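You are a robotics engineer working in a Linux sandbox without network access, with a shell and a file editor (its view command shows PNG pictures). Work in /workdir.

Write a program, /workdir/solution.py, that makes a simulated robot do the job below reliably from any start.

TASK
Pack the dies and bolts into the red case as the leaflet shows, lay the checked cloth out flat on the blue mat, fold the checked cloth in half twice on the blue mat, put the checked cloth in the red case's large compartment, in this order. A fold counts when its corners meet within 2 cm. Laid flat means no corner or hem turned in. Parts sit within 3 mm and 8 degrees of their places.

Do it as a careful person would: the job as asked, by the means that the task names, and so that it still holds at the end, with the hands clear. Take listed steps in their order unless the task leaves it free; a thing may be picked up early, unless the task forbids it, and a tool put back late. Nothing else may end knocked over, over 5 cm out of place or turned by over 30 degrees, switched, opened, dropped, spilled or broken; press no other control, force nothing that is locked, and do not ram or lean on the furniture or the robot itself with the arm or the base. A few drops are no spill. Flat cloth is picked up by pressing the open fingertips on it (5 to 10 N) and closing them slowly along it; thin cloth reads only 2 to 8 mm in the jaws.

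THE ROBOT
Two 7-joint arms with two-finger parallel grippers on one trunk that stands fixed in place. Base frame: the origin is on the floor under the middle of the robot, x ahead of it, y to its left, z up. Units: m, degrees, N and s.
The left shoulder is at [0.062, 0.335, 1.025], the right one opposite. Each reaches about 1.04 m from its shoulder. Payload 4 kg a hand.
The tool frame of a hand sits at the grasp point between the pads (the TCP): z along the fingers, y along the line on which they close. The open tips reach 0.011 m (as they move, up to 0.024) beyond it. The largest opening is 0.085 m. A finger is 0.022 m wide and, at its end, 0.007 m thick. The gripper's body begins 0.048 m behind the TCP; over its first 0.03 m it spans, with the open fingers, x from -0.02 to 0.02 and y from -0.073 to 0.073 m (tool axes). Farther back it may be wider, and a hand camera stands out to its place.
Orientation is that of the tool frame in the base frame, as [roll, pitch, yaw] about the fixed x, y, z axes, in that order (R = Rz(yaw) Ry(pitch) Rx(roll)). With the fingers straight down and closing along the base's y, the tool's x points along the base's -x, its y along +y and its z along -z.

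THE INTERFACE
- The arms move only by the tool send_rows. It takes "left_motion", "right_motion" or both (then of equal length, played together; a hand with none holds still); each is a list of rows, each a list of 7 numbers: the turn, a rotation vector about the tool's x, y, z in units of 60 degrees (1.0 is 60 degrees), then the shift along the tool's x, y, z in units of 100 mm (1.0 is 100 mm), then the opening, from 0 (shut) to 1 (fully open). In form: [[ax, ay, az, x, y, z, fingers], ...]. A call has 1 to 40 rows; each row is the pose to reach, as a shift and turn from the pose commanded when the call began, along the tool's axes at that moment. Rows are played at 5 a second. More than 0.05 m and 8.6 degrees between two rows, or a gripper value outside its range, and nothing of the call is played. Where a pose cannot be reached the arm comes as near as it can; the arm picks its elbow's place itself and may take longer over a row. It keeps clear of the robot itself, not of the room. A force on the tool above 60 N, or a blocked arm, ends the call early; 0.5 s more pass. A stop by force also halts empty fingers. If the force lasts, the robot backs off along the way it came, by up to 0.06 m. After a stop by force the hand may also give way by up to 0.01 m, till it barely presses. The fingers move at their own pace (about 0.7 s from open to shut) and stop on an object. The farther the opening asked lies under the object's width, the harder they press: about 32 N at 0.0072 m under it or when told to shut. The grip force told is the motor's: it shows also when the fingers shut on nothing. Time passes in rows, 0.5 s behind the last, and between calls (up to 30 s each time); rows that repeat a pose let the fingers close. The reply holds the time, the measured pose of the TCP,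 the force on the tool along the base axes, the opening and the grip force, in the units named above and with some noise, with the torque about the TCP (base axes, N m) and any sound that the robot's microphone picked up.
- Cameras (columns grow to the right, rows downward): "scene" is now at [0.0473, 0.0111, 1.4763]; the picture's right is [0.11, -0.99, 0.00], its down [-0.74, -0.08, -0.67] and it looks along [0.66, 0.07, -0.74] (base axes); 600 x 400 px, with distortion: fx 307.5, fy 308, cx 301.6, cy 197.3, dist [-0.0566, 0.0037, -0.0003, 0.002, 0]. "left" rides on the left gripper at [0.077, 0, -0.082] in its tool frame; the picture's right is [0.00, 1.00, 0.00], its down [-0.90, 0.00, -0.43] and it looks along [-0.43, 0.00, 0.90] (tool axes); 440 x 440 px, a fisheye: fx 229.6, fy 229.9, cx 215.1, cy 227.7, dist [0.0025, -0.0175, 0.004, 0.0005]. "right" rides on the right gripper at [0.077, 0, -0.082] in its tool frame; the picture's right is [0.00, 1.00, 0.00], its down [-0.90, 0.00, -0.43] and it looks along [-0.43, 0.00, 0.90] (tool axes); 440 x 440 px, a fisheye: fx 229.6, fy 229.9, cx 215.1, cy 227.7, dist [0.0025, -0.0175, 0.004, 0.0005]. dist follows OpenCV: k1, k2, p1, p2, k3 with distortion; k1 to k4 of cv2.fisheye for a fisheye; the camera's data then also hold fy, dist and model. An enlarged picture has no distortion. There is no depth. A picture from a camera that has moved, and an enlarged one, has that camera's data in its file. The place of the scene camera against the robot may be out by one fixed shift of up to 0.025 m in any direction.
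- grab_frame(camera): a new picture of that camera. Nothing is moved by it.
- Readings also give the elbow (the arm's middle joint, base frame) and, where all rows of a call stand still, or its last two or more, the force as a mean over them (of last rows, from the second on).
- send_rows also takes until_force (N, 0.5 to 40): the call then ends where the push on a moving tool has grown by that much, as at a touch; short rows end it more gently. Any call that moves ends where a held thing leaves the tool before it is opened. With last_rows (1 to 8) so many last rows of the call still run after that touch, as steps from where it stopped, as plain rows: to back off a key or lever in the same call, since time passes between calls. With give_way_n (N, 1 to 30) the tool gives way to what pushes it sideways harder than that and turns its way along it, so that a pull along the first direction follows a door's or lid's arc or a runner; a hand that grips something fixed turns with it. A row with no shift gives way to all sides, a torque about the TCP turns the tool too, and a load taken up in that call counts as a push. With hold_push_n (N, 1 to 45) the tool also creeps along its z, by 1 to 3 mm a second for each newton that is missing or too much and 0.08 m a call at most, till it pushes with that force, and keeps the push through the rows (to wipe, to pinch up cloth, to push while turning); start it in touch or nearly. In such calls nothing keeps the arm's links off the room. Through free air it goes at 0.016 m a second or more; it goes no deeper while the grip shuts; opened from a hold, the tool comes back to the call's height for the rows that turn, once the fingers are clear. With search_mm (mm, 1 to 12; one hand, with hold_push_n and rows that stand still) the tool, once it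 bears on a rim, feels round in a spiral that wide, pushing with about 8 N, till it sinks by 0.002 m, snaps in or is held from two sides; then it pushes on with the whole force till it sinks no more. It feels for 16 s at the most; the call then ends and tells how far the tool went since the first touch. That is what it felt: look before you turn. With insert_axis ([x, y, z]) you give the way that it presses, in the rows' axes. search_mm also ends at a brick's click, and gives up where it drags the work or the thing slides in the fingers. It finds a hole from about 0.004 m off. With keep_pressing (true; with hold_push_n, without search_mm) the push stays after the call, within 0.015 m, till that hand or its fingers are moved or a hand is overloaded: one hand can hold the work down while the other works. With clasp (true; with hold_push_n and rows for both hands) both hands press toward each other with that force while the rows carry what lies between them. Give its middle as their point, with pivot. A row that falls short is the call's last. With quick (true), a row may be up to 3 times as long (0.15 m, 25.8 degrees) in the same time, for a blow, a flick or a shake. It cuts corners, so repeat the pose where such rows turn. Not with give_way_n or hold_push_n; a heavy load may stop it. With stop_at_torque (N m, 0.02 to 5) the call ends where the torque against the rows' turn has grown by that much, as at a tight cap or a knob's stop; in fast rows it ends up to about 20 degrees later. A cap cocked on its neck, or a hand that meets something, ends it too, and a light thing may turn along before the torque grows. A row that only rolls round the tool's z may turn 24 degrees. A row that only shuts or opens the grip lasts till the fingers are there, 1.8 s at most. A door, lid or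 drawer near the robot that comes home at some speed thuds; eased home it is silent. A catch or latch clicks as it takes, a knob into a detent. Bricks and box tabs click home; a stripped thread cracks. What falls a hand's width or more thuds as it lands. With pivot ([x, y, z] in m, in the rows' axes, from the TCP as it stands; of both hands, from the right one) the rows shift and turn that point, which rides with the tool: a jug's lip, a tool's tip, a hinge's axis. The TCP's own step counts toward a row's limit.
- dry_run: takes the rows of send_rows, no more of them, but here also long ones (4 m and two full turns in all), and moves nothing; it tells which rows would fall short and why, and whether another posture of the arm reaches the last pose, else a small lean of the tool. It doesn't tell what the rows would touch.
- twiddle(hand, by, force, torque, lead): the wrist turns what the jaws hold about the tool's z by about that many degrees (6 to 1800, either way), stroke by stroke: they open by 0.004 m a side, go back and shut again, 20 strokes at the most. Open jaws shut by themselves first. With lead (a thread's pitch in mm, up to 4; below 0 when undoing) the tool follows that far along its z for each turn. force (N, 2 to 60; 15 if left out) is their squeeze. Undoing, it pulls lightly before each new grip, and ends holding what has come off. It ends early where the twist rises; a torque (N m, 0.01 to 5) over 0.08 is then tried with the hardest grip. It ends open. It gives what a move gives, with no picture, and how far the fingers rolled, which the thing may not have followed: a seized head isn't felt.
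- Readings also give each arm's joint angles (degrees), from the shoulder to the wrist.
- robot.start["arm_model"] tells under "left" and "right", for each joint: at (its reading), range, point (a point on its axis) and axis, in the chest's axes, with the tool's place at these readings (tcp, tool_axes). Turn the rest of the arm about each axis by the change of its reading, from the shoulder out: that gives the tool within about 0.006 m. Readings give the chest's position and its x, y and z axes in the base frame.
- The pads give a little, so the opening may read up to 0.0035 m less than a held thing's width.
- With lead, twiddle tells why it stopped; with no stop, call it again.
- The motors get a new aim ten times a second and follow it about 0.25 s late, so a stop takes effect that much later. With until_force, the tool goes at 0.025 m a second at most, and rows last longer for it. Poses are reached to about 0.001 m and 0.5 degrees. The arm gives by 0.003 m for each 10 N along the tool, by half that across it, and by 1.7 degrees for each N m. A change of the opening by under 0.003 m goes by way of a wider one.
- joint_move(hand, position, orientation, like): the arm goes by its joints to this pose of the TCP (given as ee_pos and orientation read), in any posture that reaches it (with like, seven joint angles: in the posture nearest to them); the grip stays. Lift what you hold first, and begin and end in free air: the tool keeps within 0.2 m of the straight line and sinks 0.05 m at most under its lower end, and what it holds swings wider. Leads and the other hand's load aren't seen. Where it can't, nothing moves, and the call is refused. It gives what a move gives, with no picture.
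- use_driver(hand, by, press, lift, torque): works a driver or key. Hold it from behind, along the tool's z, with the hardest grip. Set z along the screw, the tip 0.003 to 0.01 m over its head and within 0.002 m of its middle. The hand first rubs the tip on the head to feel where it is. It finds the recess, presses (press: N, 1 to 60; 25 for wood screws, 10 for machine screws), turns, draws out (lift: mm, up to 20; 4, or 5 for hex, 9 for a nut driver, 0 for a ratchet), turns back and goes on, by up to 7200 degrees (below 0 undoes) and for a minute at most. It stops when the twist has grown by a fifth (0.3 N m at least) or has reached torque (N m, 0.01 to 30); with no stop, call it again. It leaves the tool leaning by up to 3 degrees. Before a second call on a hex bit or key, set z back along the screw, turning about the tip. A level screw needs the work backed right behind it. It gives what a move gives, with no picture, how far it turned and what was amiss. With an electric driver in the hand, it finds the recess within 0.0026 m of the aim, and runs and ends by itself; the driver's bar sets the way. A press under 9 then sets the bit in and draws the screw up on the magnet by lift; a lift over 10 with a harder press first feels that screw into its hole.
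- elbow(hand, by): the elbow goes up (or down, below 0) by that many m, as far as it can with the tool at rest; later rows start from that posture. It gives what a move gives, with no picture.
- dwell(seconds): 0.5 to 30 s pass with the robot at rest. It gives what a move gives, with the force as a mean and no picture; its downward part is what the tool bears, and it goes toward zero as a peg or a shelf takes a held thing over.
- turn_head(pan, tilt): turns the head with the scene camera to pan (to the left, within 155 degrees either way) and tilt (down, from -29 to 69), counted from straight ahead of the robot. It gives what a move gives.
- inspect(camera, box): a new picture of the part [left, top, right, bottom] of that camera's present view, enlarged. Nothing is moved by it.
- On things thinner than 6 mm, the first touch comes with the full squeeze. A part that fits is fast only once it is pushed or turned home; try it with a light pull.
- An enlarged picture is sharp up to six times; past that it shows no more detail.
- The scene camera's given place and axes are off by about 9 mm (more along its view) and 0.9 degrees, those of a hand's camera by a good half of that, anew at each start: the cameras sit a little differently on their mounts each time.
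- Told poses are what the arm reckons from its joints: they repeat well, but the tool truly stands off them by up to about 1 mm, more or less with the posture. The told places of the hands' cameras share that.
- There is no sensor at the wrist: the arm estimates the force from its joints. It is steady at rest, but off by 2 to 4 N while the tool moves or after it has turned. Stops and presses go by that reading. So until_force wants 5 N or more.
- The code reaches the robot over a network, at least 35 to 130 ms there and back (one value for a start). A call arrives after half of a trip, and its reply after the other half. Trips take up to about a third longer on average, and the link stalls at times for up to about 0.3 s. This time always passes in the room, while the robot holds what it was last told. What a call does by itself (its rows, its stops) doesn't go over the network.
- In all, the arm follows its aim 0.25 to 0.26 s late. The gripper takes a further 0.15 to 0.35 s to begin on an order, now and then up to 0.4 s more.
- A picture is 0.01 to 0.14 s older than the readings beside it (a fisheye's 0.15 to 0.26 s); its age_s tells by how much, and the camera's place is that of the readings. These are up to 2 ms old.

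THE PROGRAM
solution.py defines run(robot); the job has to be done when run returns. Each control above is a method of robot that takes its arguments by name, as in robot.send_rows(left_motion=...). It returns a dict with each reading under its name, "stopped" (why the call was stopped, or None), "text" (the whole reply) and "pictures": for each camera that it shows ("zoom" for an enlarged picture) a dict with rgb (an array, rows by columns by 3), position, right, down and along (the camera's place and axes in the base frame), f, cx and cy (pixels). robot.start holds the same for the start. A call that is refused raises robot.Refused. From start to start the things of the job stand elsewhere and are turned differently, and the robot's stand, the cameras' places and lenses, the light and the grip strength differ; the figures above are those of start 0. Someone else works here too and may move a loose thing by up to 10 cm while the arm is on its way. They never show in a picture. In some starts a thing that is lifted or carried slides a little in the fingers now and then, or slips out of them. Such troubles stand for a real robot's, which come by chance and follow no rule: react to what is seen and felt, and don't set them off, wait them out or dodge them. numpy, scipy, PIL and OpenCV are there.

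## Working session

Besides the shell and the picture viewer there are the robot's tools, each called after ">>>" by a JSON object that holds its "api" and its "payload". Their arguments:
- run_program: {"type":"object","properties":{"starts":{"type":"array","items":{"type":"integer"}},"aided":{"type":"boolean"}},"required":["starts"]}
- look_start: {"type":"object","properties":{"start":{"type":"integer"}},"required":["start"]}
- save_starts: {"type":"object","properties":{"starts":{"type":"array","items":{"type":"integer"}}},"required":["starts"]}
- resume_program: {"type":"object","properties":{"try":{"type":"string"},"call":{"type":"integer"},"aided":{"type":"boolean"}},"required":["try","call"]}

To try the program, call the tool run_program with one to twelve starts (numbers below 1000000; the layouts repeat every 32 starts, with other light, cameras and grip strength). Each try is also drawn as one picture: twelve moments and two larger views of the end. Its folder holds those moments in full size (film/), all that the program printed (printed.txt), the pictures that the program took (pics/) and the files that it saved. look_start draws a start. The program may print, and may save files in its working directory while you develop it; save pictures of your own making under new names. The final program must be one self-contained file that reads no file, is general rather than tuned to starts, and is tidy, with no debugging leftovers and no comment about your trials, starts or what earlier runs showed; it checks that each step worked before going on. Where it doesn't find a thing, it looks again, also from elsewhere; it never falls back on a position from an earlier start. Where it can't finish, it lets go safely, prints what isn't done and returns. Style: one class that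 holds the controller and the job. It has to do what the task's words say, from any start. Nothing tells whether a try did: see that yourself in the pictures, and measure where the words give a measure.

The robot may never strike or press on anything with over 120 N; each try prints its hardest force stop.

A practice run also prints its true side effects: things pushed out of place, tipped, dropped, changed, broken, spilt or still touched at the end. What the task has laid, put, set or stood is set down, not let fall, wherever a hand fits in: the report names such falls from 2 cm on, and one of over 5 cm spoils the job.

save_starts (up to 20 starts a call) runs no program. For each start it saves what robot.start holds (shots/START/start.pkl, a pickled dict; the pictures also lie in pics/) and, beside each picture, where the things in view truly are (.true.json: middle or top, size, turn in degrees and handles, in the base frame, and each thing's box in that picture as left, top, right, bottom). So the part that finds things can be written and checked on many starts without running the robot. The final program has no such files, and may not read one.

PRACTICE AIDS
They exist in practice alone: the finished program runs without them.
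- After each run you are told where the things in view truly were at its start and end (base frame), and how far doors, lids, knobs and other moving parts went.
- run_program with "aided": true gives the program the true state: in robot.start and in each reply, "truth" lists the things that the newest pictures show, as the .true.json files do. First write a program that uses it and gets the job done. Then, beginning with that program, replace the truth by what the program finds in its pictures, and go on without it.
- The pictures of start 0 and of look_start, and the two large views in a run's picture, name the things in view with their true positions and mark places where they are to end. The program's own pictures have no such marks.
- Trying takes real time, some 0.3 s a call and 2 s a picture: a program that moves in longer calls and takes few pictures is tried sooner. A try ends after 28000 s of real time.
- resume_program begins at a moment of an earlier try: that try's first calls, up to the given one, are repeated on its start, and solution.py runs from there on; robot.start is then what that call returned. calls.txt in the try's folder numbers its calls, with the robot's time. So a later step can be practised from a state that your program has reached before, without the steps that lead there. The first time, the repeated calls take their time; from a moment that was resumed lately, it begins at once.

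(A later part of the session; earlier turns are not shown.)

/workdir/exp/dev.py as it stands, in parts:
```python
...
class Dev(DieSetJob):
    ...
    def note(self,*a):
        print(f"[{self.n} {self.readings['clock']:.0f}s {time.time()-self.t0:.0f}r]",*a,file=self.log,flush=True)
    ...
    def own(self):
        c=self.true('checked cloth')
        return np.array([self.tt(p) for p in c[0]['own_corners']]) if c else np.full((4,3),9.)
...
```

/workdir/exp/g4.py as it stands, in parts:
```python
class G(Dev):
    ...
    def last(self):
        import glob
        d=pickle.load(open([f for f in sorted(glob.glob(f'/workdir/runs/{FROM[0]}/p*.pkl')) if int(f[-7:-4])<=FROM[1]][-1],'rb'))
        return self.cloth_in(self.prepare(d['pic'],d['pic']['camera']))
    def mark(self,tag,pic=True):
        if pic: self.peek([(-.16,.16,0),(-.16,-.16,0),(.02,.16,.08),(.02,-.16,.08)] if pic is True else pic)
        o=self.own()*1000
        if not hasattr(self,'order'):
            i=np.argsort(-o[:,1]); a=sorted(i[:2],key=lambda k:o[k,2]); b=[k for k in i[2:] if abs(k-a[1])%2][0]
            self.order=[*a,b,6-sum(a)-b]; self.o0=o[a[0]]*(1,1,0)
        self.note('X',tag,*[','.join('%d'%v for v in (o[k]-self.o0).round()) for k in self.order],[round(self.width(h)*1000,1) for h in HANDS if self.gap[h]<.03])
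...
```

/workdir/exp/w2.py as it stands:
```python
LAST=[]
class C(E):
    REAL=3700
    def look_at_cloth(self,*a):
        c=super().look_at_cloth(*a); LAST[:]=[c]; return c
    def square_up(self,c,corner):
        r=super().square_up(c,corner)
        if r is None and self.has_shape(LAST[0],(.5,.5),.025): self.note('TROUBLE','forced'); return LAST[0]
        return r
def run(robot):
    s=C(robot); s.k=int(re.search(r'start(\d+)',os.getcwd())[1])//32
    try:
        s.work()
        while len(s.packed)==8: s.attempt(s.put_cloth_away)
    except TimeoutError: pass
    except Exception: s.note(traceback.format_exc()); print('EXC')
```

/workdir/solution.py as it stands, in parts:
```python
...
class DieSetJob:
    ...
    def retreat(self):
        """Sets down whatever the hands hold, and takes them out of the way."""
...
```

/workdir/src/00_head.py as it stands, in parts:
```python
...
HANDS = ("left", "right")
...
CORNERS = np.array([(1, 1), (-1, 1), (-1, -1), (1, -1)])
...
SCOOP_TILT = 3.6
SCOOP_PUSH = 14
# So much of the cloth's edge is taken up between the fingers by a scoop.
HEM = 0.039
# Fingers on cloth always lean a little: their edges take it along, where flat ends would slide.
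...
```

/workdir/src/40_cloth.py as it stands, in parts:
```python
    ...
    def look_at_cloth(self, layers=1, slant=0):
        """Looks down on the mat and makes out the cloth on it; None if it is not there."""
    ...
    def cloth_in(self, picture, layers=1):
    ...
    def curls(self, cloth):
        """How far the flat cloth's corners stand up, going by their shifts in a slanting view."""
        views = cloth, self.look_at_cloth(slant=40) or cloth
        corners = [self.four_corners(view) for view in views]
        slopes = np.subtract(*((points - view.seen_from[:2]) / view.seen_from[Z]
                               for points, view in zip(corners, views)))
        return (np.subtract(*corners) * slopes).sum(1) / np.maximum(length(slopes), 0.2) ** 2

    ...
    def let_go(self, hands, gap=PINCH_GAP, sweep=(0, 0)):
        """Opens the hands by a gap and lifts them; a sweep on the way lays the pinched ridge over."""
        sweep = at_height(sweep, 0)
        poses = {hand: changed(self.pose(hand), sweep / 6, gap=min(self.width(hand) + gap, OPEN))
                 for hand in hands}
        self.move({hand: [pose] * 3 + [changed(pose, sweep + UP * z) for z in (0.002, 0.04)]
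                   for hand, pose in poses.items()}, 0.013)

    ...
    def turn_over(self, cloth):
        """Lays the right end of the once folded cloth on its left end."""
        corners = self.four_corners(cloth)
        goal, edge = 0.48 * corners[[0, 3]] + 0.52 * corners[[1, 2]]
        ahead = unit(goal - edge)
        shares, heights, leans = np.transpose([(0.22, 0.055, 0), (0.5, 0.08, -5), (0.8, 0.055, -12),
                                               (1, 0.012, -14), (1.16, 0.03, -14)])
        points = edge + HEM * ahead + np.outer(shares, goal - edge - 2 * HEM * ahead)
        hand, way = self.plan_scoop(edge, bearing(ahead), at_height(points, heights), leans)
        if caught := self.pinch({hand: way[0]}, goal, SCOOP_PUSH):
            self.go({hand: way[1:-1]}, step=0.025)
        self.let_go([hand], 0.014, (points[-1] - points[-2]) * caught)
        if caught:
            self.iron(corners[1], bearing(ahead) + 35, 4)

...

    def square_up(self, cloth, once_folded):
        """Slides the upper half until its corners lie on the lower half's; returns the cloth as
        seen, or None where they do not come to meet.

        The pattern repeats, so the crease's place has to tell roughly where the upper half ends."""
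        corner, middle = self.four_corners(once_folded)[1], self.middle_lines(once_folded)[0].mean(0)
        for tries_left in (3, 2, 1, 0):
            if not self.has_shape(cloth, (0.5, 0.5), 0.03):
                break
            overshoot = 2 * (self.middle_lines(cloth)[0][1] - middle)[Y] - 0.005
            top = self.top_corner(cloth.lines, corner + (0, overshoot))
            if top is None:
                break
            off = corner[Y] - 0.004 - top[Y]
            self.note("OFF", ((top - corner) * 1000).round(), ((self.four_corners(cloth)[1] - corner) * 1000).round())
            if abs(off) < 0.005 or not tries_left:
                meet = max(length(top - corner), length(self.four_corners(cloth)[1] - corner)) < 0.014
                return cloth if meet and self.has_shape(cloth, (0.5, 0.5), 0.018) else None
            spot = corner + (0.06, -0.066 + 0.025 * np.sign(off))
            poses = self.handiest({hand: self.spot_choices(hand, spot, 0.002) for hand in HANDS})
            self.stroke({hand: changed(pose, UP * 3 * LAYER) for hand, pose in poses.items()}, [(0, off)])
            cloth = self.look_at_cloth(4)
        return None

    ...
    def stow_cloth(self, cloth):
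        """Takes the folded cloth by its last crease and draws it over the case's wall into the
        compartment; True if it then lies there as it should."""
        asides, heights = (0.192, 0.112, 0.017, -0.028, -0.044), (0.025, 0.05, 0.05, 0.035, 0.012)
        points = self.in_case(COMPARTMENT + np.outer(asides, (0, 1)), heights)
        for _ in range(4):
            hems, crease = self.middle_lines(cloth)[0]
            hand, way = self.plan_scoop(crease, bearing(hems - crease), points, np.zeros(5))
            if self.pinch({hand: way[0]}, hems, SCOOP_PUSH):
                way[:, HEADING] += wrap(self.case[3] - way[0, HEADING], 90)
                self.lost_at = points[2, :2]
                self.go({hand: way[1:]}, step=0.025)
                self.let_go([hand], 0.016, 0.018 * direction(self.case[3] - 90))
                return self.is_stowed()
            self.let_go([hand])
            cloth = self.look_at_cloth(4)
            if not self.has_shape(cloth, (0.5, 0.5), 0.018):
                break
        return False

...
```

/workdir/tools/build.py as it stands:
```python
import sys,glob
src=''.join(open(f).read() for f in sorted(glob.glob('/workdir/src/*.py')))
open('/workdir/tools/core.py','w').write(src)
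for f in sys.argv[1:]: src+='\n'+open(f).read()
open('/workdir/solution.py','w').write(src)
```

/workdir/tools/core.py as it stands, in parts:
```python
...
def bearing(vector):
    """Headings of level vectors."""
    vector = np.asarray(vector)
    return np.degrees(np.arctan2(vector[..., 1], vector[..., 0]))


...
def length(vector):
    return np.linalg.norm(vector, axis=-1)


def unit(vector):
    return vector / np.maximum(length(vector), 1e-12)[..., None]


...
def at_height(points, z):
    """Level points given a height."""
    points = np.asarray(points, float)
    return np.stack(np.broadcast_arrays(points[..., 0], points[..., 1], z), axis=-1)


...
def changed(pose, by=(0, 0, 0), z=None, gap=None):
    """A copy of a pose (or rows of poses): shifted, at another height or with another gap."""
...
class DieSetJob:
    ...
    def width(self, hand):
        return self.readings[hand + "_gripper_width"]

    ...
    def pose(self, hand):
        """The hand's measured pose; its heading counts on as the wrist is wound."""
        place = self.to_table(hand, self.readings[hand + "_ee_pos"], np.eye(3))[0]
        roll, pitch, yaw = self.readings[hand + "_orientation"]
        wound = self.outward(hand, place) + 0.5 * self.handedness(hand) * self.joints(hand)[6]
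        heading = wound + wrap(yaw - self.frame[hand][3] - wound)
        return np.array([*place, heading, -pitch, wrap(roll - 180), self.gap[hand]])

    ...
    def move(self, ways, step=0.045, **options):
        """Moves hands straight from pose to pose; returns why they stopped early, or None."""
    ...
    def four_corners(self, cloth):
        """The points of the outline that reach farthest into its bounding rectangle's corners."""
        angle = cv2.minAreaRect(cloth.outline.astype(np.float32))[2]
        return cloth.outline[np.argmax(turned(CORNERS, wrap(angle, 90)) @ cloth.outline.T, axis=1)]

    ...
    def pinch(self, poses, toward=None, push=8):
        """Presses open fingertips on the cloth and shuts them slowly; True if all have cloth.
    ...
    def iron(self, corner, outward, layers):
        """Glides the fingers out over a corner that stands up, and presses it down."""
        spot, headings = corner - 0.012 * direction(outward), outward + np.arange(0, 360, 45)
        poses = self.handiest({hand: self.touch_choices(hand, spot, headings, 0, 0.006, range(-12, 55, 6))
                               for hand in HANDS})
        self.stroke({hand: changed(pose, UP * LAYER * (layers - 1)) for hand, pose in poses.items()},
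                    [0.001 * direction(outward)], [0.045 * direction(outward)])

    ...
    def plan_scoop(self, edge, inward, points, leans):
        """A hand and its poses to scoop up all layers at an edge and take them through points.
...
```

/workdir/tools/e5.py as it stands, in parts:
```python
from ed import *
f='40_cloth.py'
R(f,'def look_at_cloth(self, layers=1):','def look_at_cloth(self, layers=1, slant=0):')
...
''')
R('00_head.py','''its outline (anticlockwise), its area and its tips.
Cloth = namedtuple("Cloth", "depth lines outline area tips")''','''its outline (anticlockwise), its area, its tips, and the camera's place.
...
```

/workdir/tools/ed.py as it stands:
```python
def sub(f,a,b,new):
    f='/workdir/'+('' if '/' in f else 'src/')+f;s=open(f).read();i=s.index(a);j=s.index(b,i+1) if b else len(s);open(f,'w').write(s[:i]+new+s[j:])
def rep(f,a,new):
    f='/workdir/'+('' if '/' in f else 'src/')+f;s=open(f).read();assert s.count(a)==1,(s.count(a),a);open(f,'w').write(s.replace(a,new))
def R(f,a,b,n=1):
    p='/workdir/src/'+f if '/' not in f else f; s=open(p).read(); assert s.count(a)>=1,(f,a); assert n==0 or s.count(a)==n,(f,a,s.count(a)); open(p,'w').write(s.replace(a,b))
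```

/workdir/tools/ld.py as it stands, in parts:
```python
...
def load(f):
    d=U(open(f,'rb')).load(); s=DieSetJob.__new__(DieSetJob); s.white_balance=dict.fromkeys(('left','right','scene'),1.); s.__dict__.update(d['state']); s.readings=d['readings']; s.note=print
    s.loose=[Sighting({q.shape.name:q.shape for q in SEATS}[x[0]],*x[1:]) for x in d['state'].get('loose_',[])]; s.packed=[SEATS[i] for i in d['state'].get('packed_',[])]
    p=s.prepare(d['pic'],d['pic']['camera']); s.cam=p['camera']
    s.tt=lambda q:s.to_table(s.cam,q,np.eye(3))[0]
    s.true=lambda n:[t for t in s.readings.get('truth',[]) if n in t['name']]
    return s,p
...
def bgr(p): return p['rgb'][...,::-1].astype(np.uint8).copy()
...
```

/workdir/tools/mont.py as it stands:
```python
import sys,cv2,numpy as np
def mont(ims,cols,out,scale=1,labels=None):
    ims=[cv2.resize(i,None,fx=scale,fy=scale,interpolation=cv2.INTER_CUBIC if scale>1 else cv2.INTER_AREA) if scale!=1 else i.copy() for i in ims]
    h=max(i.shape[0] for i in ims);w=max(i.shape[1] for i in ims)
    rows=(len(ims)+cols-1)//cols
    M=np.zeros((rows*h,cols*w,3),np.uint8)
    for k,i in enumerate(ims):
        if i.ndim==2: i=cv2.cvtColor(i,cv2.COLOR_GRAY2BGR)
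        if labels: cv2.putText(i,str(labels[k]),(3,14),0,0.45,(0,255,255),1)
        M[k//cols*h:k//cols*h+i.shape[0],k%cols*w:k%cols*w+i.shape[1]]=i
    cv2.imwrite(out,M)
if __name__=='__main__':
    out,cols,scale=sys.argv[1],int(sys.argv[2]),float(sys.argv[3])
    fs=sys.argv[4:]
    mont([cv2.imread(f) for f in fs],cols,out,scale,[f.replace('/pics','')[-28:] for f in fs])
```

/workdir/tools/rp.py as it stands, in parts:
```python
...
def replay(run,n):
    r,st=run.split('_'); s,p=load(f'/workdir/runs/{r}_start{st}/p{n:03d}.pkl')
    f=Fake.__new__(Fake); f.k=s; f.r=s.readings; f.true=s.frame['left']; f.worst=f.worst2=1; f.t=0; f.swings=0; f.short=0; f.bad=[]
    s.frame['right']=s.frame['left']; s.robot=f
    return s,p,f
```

View /workdir/view/a.png

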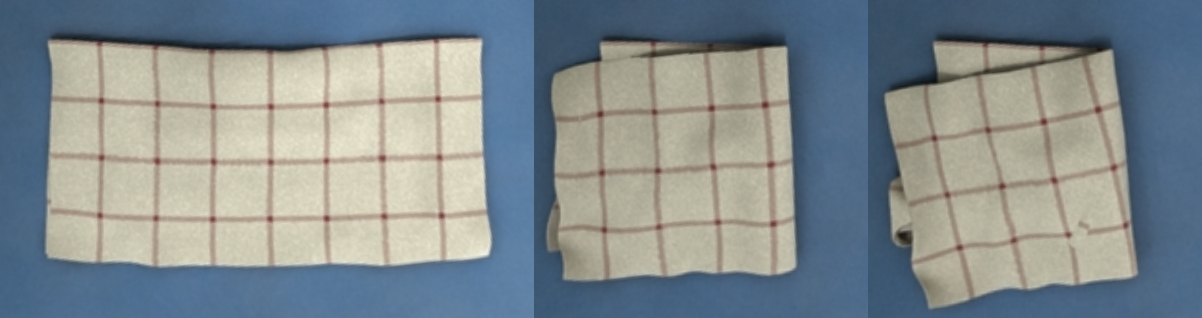

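```bash
cd /workdir; echo 0 > K; cat > exp/x.py <<'E'
FROM=('052_start277',84)
B=[(-.15,.17,0),(-.15,0,0),(.02,.17,.04),(.02,0,.04)]
def f3(s,cloth,hem=.039,tilt=3.6,og=.014,sweep=.03,z=.012,first=None,iron=True,lean=1):
    global SCOOP_TILT; SCOOP_TILT=tilt
    corners = s.four_corners(cloth)
    goal, edge = .48 * corners[[0, 3]] + .52 * corners[[1, 2]]; ahead = unit(goal - edge)
    shares, heights, leans = np.transpose([(0.22, 0.055, 0), (0.5, 0.08, -5), (0.8, 0.055, -12), (1, z, -14)])
    points = edge + hem * ahead + np.outer(shares, goal - edge - 2 * hem * ahead)
    hand, way = s.plan_scoop(edge, bearing(ahead), at_height(points, heights), leans*lean)
    s.pinch({hand: way[0]}, goal, SCOOP_PUSH)
    s.go({hand: way[1:]}, step=0.025); s.mark('over',B)
    p=changed(s.pose(hand),at_height(ahead*(sweep/6 if first is None else first),0),gap=s.width(hand)+og)
    s.move({hand:[p]*3},.013); s.mark('open',B)
    s.move({hand:[changed(p,at_height(ahead*sweep,q)) for q in (.002,.04)]},.013); s.mark('let',B)
    if iron: s.iron(corners[1], bearing(ahead) + 35, 4); s.mark('iron',B)
def go(s,k):
    cloth=s.last(); s.mark('start',0); s.packer='right'; s.mirages=[]
    f3(s,cloth,**[{},dict(og=.05,first=.025,sweep=0)][k])
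E
python3 tools/build.py exp/dev.py exp/g4.py exp/x.py; cat > tools/vx.py <<'E'
from ld import *
rows=[[cv2.resize(bgr(load(f)[1]),(330,270)) for f in sorted(glob.glob(f'/workdir/runs/{r}_*/p*.pkl'))[:5]] for r in sys.argv[1:]]
n=max(map(len,rows)); cv2.imwrite('/workdir/view/a.png',np.vstack([np.hstack(r+[r[0]*0]*(n-len(r))) for r in rows]))
E
```

```text
(no output)
```

>>> {"api": "resume_program", "payload": {"try": "052_start277", "call": 84, "aided": true}}

```text
start 277: the program ran to its end; ended at 282 s after 14 calls; force stops 0; side effects: none; picture: runs/062_start277/film.png
truly, at the start (base frame, m): small socket die middle [0.63, 0.111, 0.753], turned 96.0 degrees; small spigot die middle [0.51, 0.394, 0.751], turned 59.0 degrees; medium socket die middle [0.571, 0.432, 0.752], turned 113.0 degrees; medium spigot die middle [0.588, 0.328, 0.752], turned 51.0 degrees; large socket die middle [0.524, 0.322, 0.753], turned 66.0 degrees; large spigot die middle [0.665, 0.203, 0.755], turned 86.0 degrees; die bolt middle [0.579, 0.379, 0.761], turned 116.0 degrees; die bolt middle [0.639, 0.277, 0.761], turned 170.0 degrees; checked cloth middle [0.798, 0.32, 0.755], its own corners [[0.785, 0.407, 0.746], [0.848, 0.381, 0.741], [0.723, 0.222, 0.743], [0.742, 0.371, 0.741]], 27% lying open; blue mat top [0.697, 0.06, 0.742], turned -90.0 degrees; red case's large compartment top [0.629, -0.245, 0.744], turned -90.0 degrees
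truly, at the end (base frame, m): small socket die middle [0.656, 0.408, 0.753], turned 95.0 degrees; small spigot die middle [0.51, 0.394, 0.751], turned 59.0 degrees; medium socket die middle [0.571, 0.432, 0.752], turned 113.0 degrees; medium spigot die middle [0.588, 0.328, 0.752], turned 51.0 degrees; large socket die middle [0.524, 0.322, 0.753], turned 66.0 degrees; large spigot die middle [0.656, 0.337, 0.756], turned 86.0 degrees; die bolt middle [0.579, 0.379, 0.761], turned 116.0 degrees; die bolt middle [0.639, 0.277, 0.761], turned 170.0 degrees; checked cloth middle [0.626, 0.135, 0.747], its own corners [[0.568, 0.193, 0.743], [0.567, 0.188, 0.746], [0.569, 0.205, 0.747], [0.561, 0.195, 0.761]], 25% lying open; blue mat top [0.697, 0.06, 0.742], turned -90.0 degrees; red case's large compartment top [0.629, -0.245, 0.744], turned -90.0 degrees; red die case middle [0.692, -0.245, 0.752], turned -90.0 degrees
[0 257s 0r] X start 0,0,3 1,-4,12 1,-266,8 1,-263,3 []
[5 272s 87r] X over -1,-1,4 0,-7,12 17,-15,41 11,-55,21 [2.9]
[7 273s 97r] X open -1,-1,4 0,-7,12 9,-3,27 10,-53,23 [16.7]
[9 275s 108r] X let -1,-1,3 -1,-6,8 6,8,9 8,-25,34 [16.7]
[14 282s 136r] X iron -1,-1,3 -2,-6,6 0,11,7 -8,1,21 [5.9]
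```

>>> {"api": "resume_program", "payload": {"try": "052_start277", "call": 84, "aided": true}}

```text
start 277: the program ran to its end; ended at 278 s after 14 calls; force stops 0; side effects: none; picture: runs/063_start277/film.png
truly, at the start (base frame, m): small socket die middle [0.63, 0.111, 0.753], turned 96.0 degrees; small spigot die middle [0.51, 0.394, 0.751], turned 59.0 degrees; medium socket die middle [0.571, 0.432, 0.752], turned 113.0 degrees; medium spigot die middle [0.588, 0.328, 0.752], turned 51.0 degrees; large socket die middle [0.524, 0.322, 0.753], turned 66.0 degrees; large spigot die middle [0.665, 0.203, 0.755], turned 86.0 degrees; die bolt middle [0.579, 0.379, 0.761], turned 116.0 degrees; die bolt middle [0.639, 0.277, 0.761], turned 170.0 degrees; checked cloth middle [0.798, 0.32, 0.755], its own corners [[0.785, 0.407, 0.746], [0.848, 0.381, 0.741], [0.723, 0.222, 0.743], [0.742, 0.371, 0.741]], 27% lying open; blue mat top [0.697, 0.06, 0.742], turned -90.0 degrees; red case's large compartment top [0.629, -0.245, 0.744], turned -90.0 degrees
truly, at the end (base frame, m): small socket die middle [0.656, 0.408, 0.753], turned 95.0 degrees; small spigot die middle [0.51, 0.394, 0.751], turned 59.0 degrees; medium socket die middle [0.571, 0.432, 0.752], turned 113.0 degrees; medium spigot die middle [0.588, 0.328, 0.752], turned 51.0 degrees; large socket die middle [0.524, 0.322, 0.753], turned 66.0 degrees; large spigot die middle [0.656, 0.337, 0.756], turned 86.0 degrees; die bolt middle [0.579, 0.379, 0.761], turned 116.0 degrees; die bolt middle [0.639, 0.277, 0.761], turned 170.0 degrees; checked cloth middle [0.626, 0.137, 0.746], its own corners [[0.568, 0.193, 0.743], [0.567, 0.19, 0.746], [0.574,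 0.214, 0.746], [0.567, 0.193, 0.767]], 27% lying open; blue mat top [0.697, 0.06, 0.742], turned -90.0 degrees; red case's large compartment top [0.629, -0.245, 0.744], turned -90.0 degrees; red die case middle [0.692, -0.245, 0.752], turned -90.0 degrees
[0 257s 0r] X start 0,0,3 1,-4,12 1,-266,8 1,-263,3 []
[5 267s 58r] X over -1,-1,3 0,-5,12 33,-28,59 19,-58,26 [2.4]
[7 269s 69r] X open -1,-1,3 0,-5,11 15,14,8 8,-13,28 []
[9 270s 73r] X let -1,-1,3 0,-5,11 15,14,8 8,-13,28 []
[14 278s 107r] X iron -1,-1,3 -2,-4,6 5,20,6 -2,0,27 [6.8]
```

```bash
cd /workdir/tools; python3 vx.py 062 063
```

```text
(no output)
```

View /workdir/view/a.png

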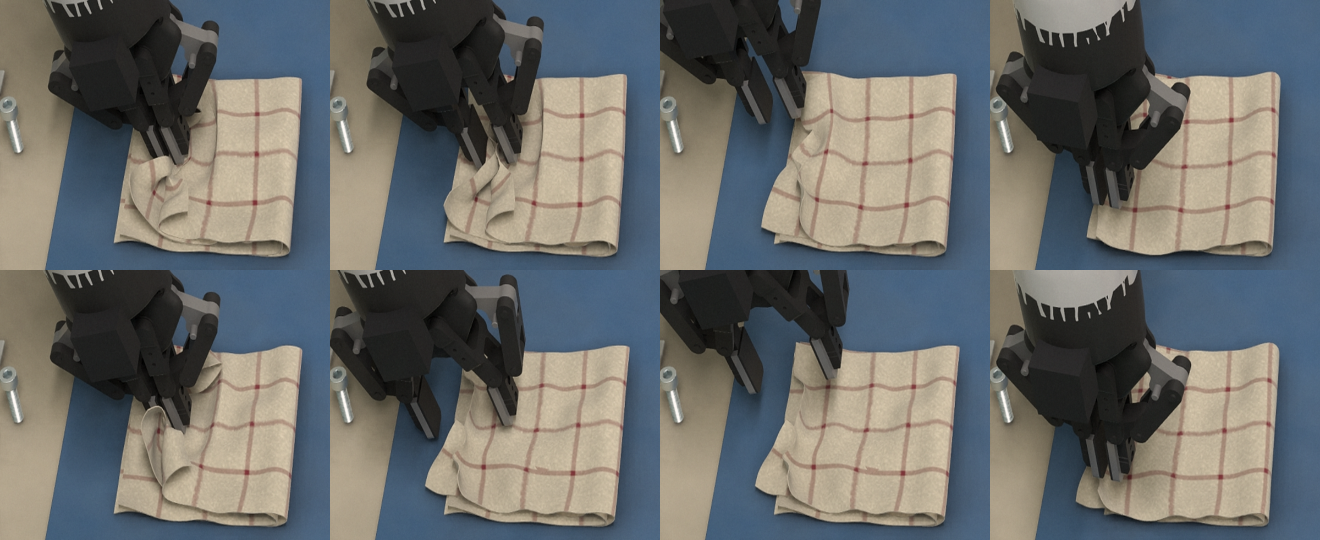

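```bash
cd /workdir/tools; cat > e6.py <<'E'
from ed import *
f='40_cloth.py'
R(f,'changed(self.pose(hand), sweep / 6, gap=','changed(self.pose(hand), 0.4 * gap * unit(sweep), gap=')
R(f,'for z in (0.002, 0.04)]','for z in (gap / 7, 0.04)]')
sub(f,'''        shares, heights, leans = np.transpose([(0.22''','''        points = edge + HEM''','''        shares, heights, leans = np.transpose([(0.22, 0.055, 0), (0.5, 0.08, -5), (0.8, 0.055, -12),
                                               (1, 0.012, -14)])
''')
R(f,'''            self.go({hand: way[1:-1]}, step=0.025)
        self.let_go([hand], 0.014, (points[-1] - points[-2]) * caught)''','''            self.go({hand: way[1:]}, step=0.025)
        self.let_go([hand], 0.05, 0.024 * ahead * caught)''')
R('00_head.py','HEM = 0.039','HEM = 0.043')
R('/workdir/exp/w2.py','''    def square_up(''','''    def curls(self,c):
        r=super().curls(c); o=self.own(); self.rounds=getattr(self,'rounds',0)+1
        self.note('CURL',(r*1000+4).round(),[round(o[np.argmax(o[:,:2]@k),2]*1000) for k in CORNERS])
        return r+np.array([0,0,0,.02])*(self.rounds==2)
    def square_up(''')
E
python3 e6.py; grep -n "def unit" -A2 ../src/05_helpers.py; cd ..; python3 tools/build.py exp/dev.py exp/w1.py exp/w2.py; cd tools; cat > t56.py <<'E'
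from rp import *
s,p,f=replay('052_277',84); c=s.cloth_in(p,2); s.mirages=[]; s.packer='right'; s.turn_over(c)
s2,p2=load('/workdir/runs/060_start277/p011.pkl'); s.enlarge=lambda *a:p2
c2=s.look_at_cloth(4); print(s.square_up(c2,c)); print(s.stow_cloth(c2),f.short,f.worst); s.let_go(HANDS); s.retreat()
E
python3 t56.py | cut -c1-100; ls /workdir/STOP 2>/dev/null; python3 -c "import ast;ast.parse(open('/workdir/solution.py').read())"
```

```text
23:def unit(vector):
24-    return vector / np.maximum(length(vector), 1e-12)[..., None]
25-
SCOOP left 0 0 1 1
TOP [-15.   0.] [1.2  1.23 1.26 1.27]
OFF [-15.  23.] [-12.  18.]
TOP [-15.   0.] [1.2  1.23 1.26 1.27]
OFF [-15.  23.] [-12.  18.]
TOP [-15.   0.] [1.2  1.23 1.26 1.27]
OFF [-15.  23.] [-12.  18.]
TOP [-15.   0.] [1.2  1.23 1.26 1.27]
OFF [-15.  23.] [-12.  18.]
None
SCOOP right 0 0 1 1
STOWED 0.0 0.0
False 0 0.05107037832330179
```

```bash
cd /workdir/tools; python3 - <<'E'
from ed import *
f='40_cloth.py'
R(f,'off = corner[Y] - 0.004 - top[Y]','off = corner - (0.003, 0.004) - top')
R(f,'if abs(off) < 0.005 or','if length(off * (0.7, 1)) < 0.006 or')
R(f,'corner + (0.06, -0.066 + 0.025 * np.sign(off))','corner + (0.06, -0.062) + 0.025 * unit(off)')
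R(f,'[(0, off)])','[off])')
E
cd ..; python3 tools/build.py exp/dev.py exp/w1.py exp/w2.py; cd tools; python3 t56.py | tail -2
```

```text
STOWED 0.0 0.0
False 0 0.05107037832330179
```

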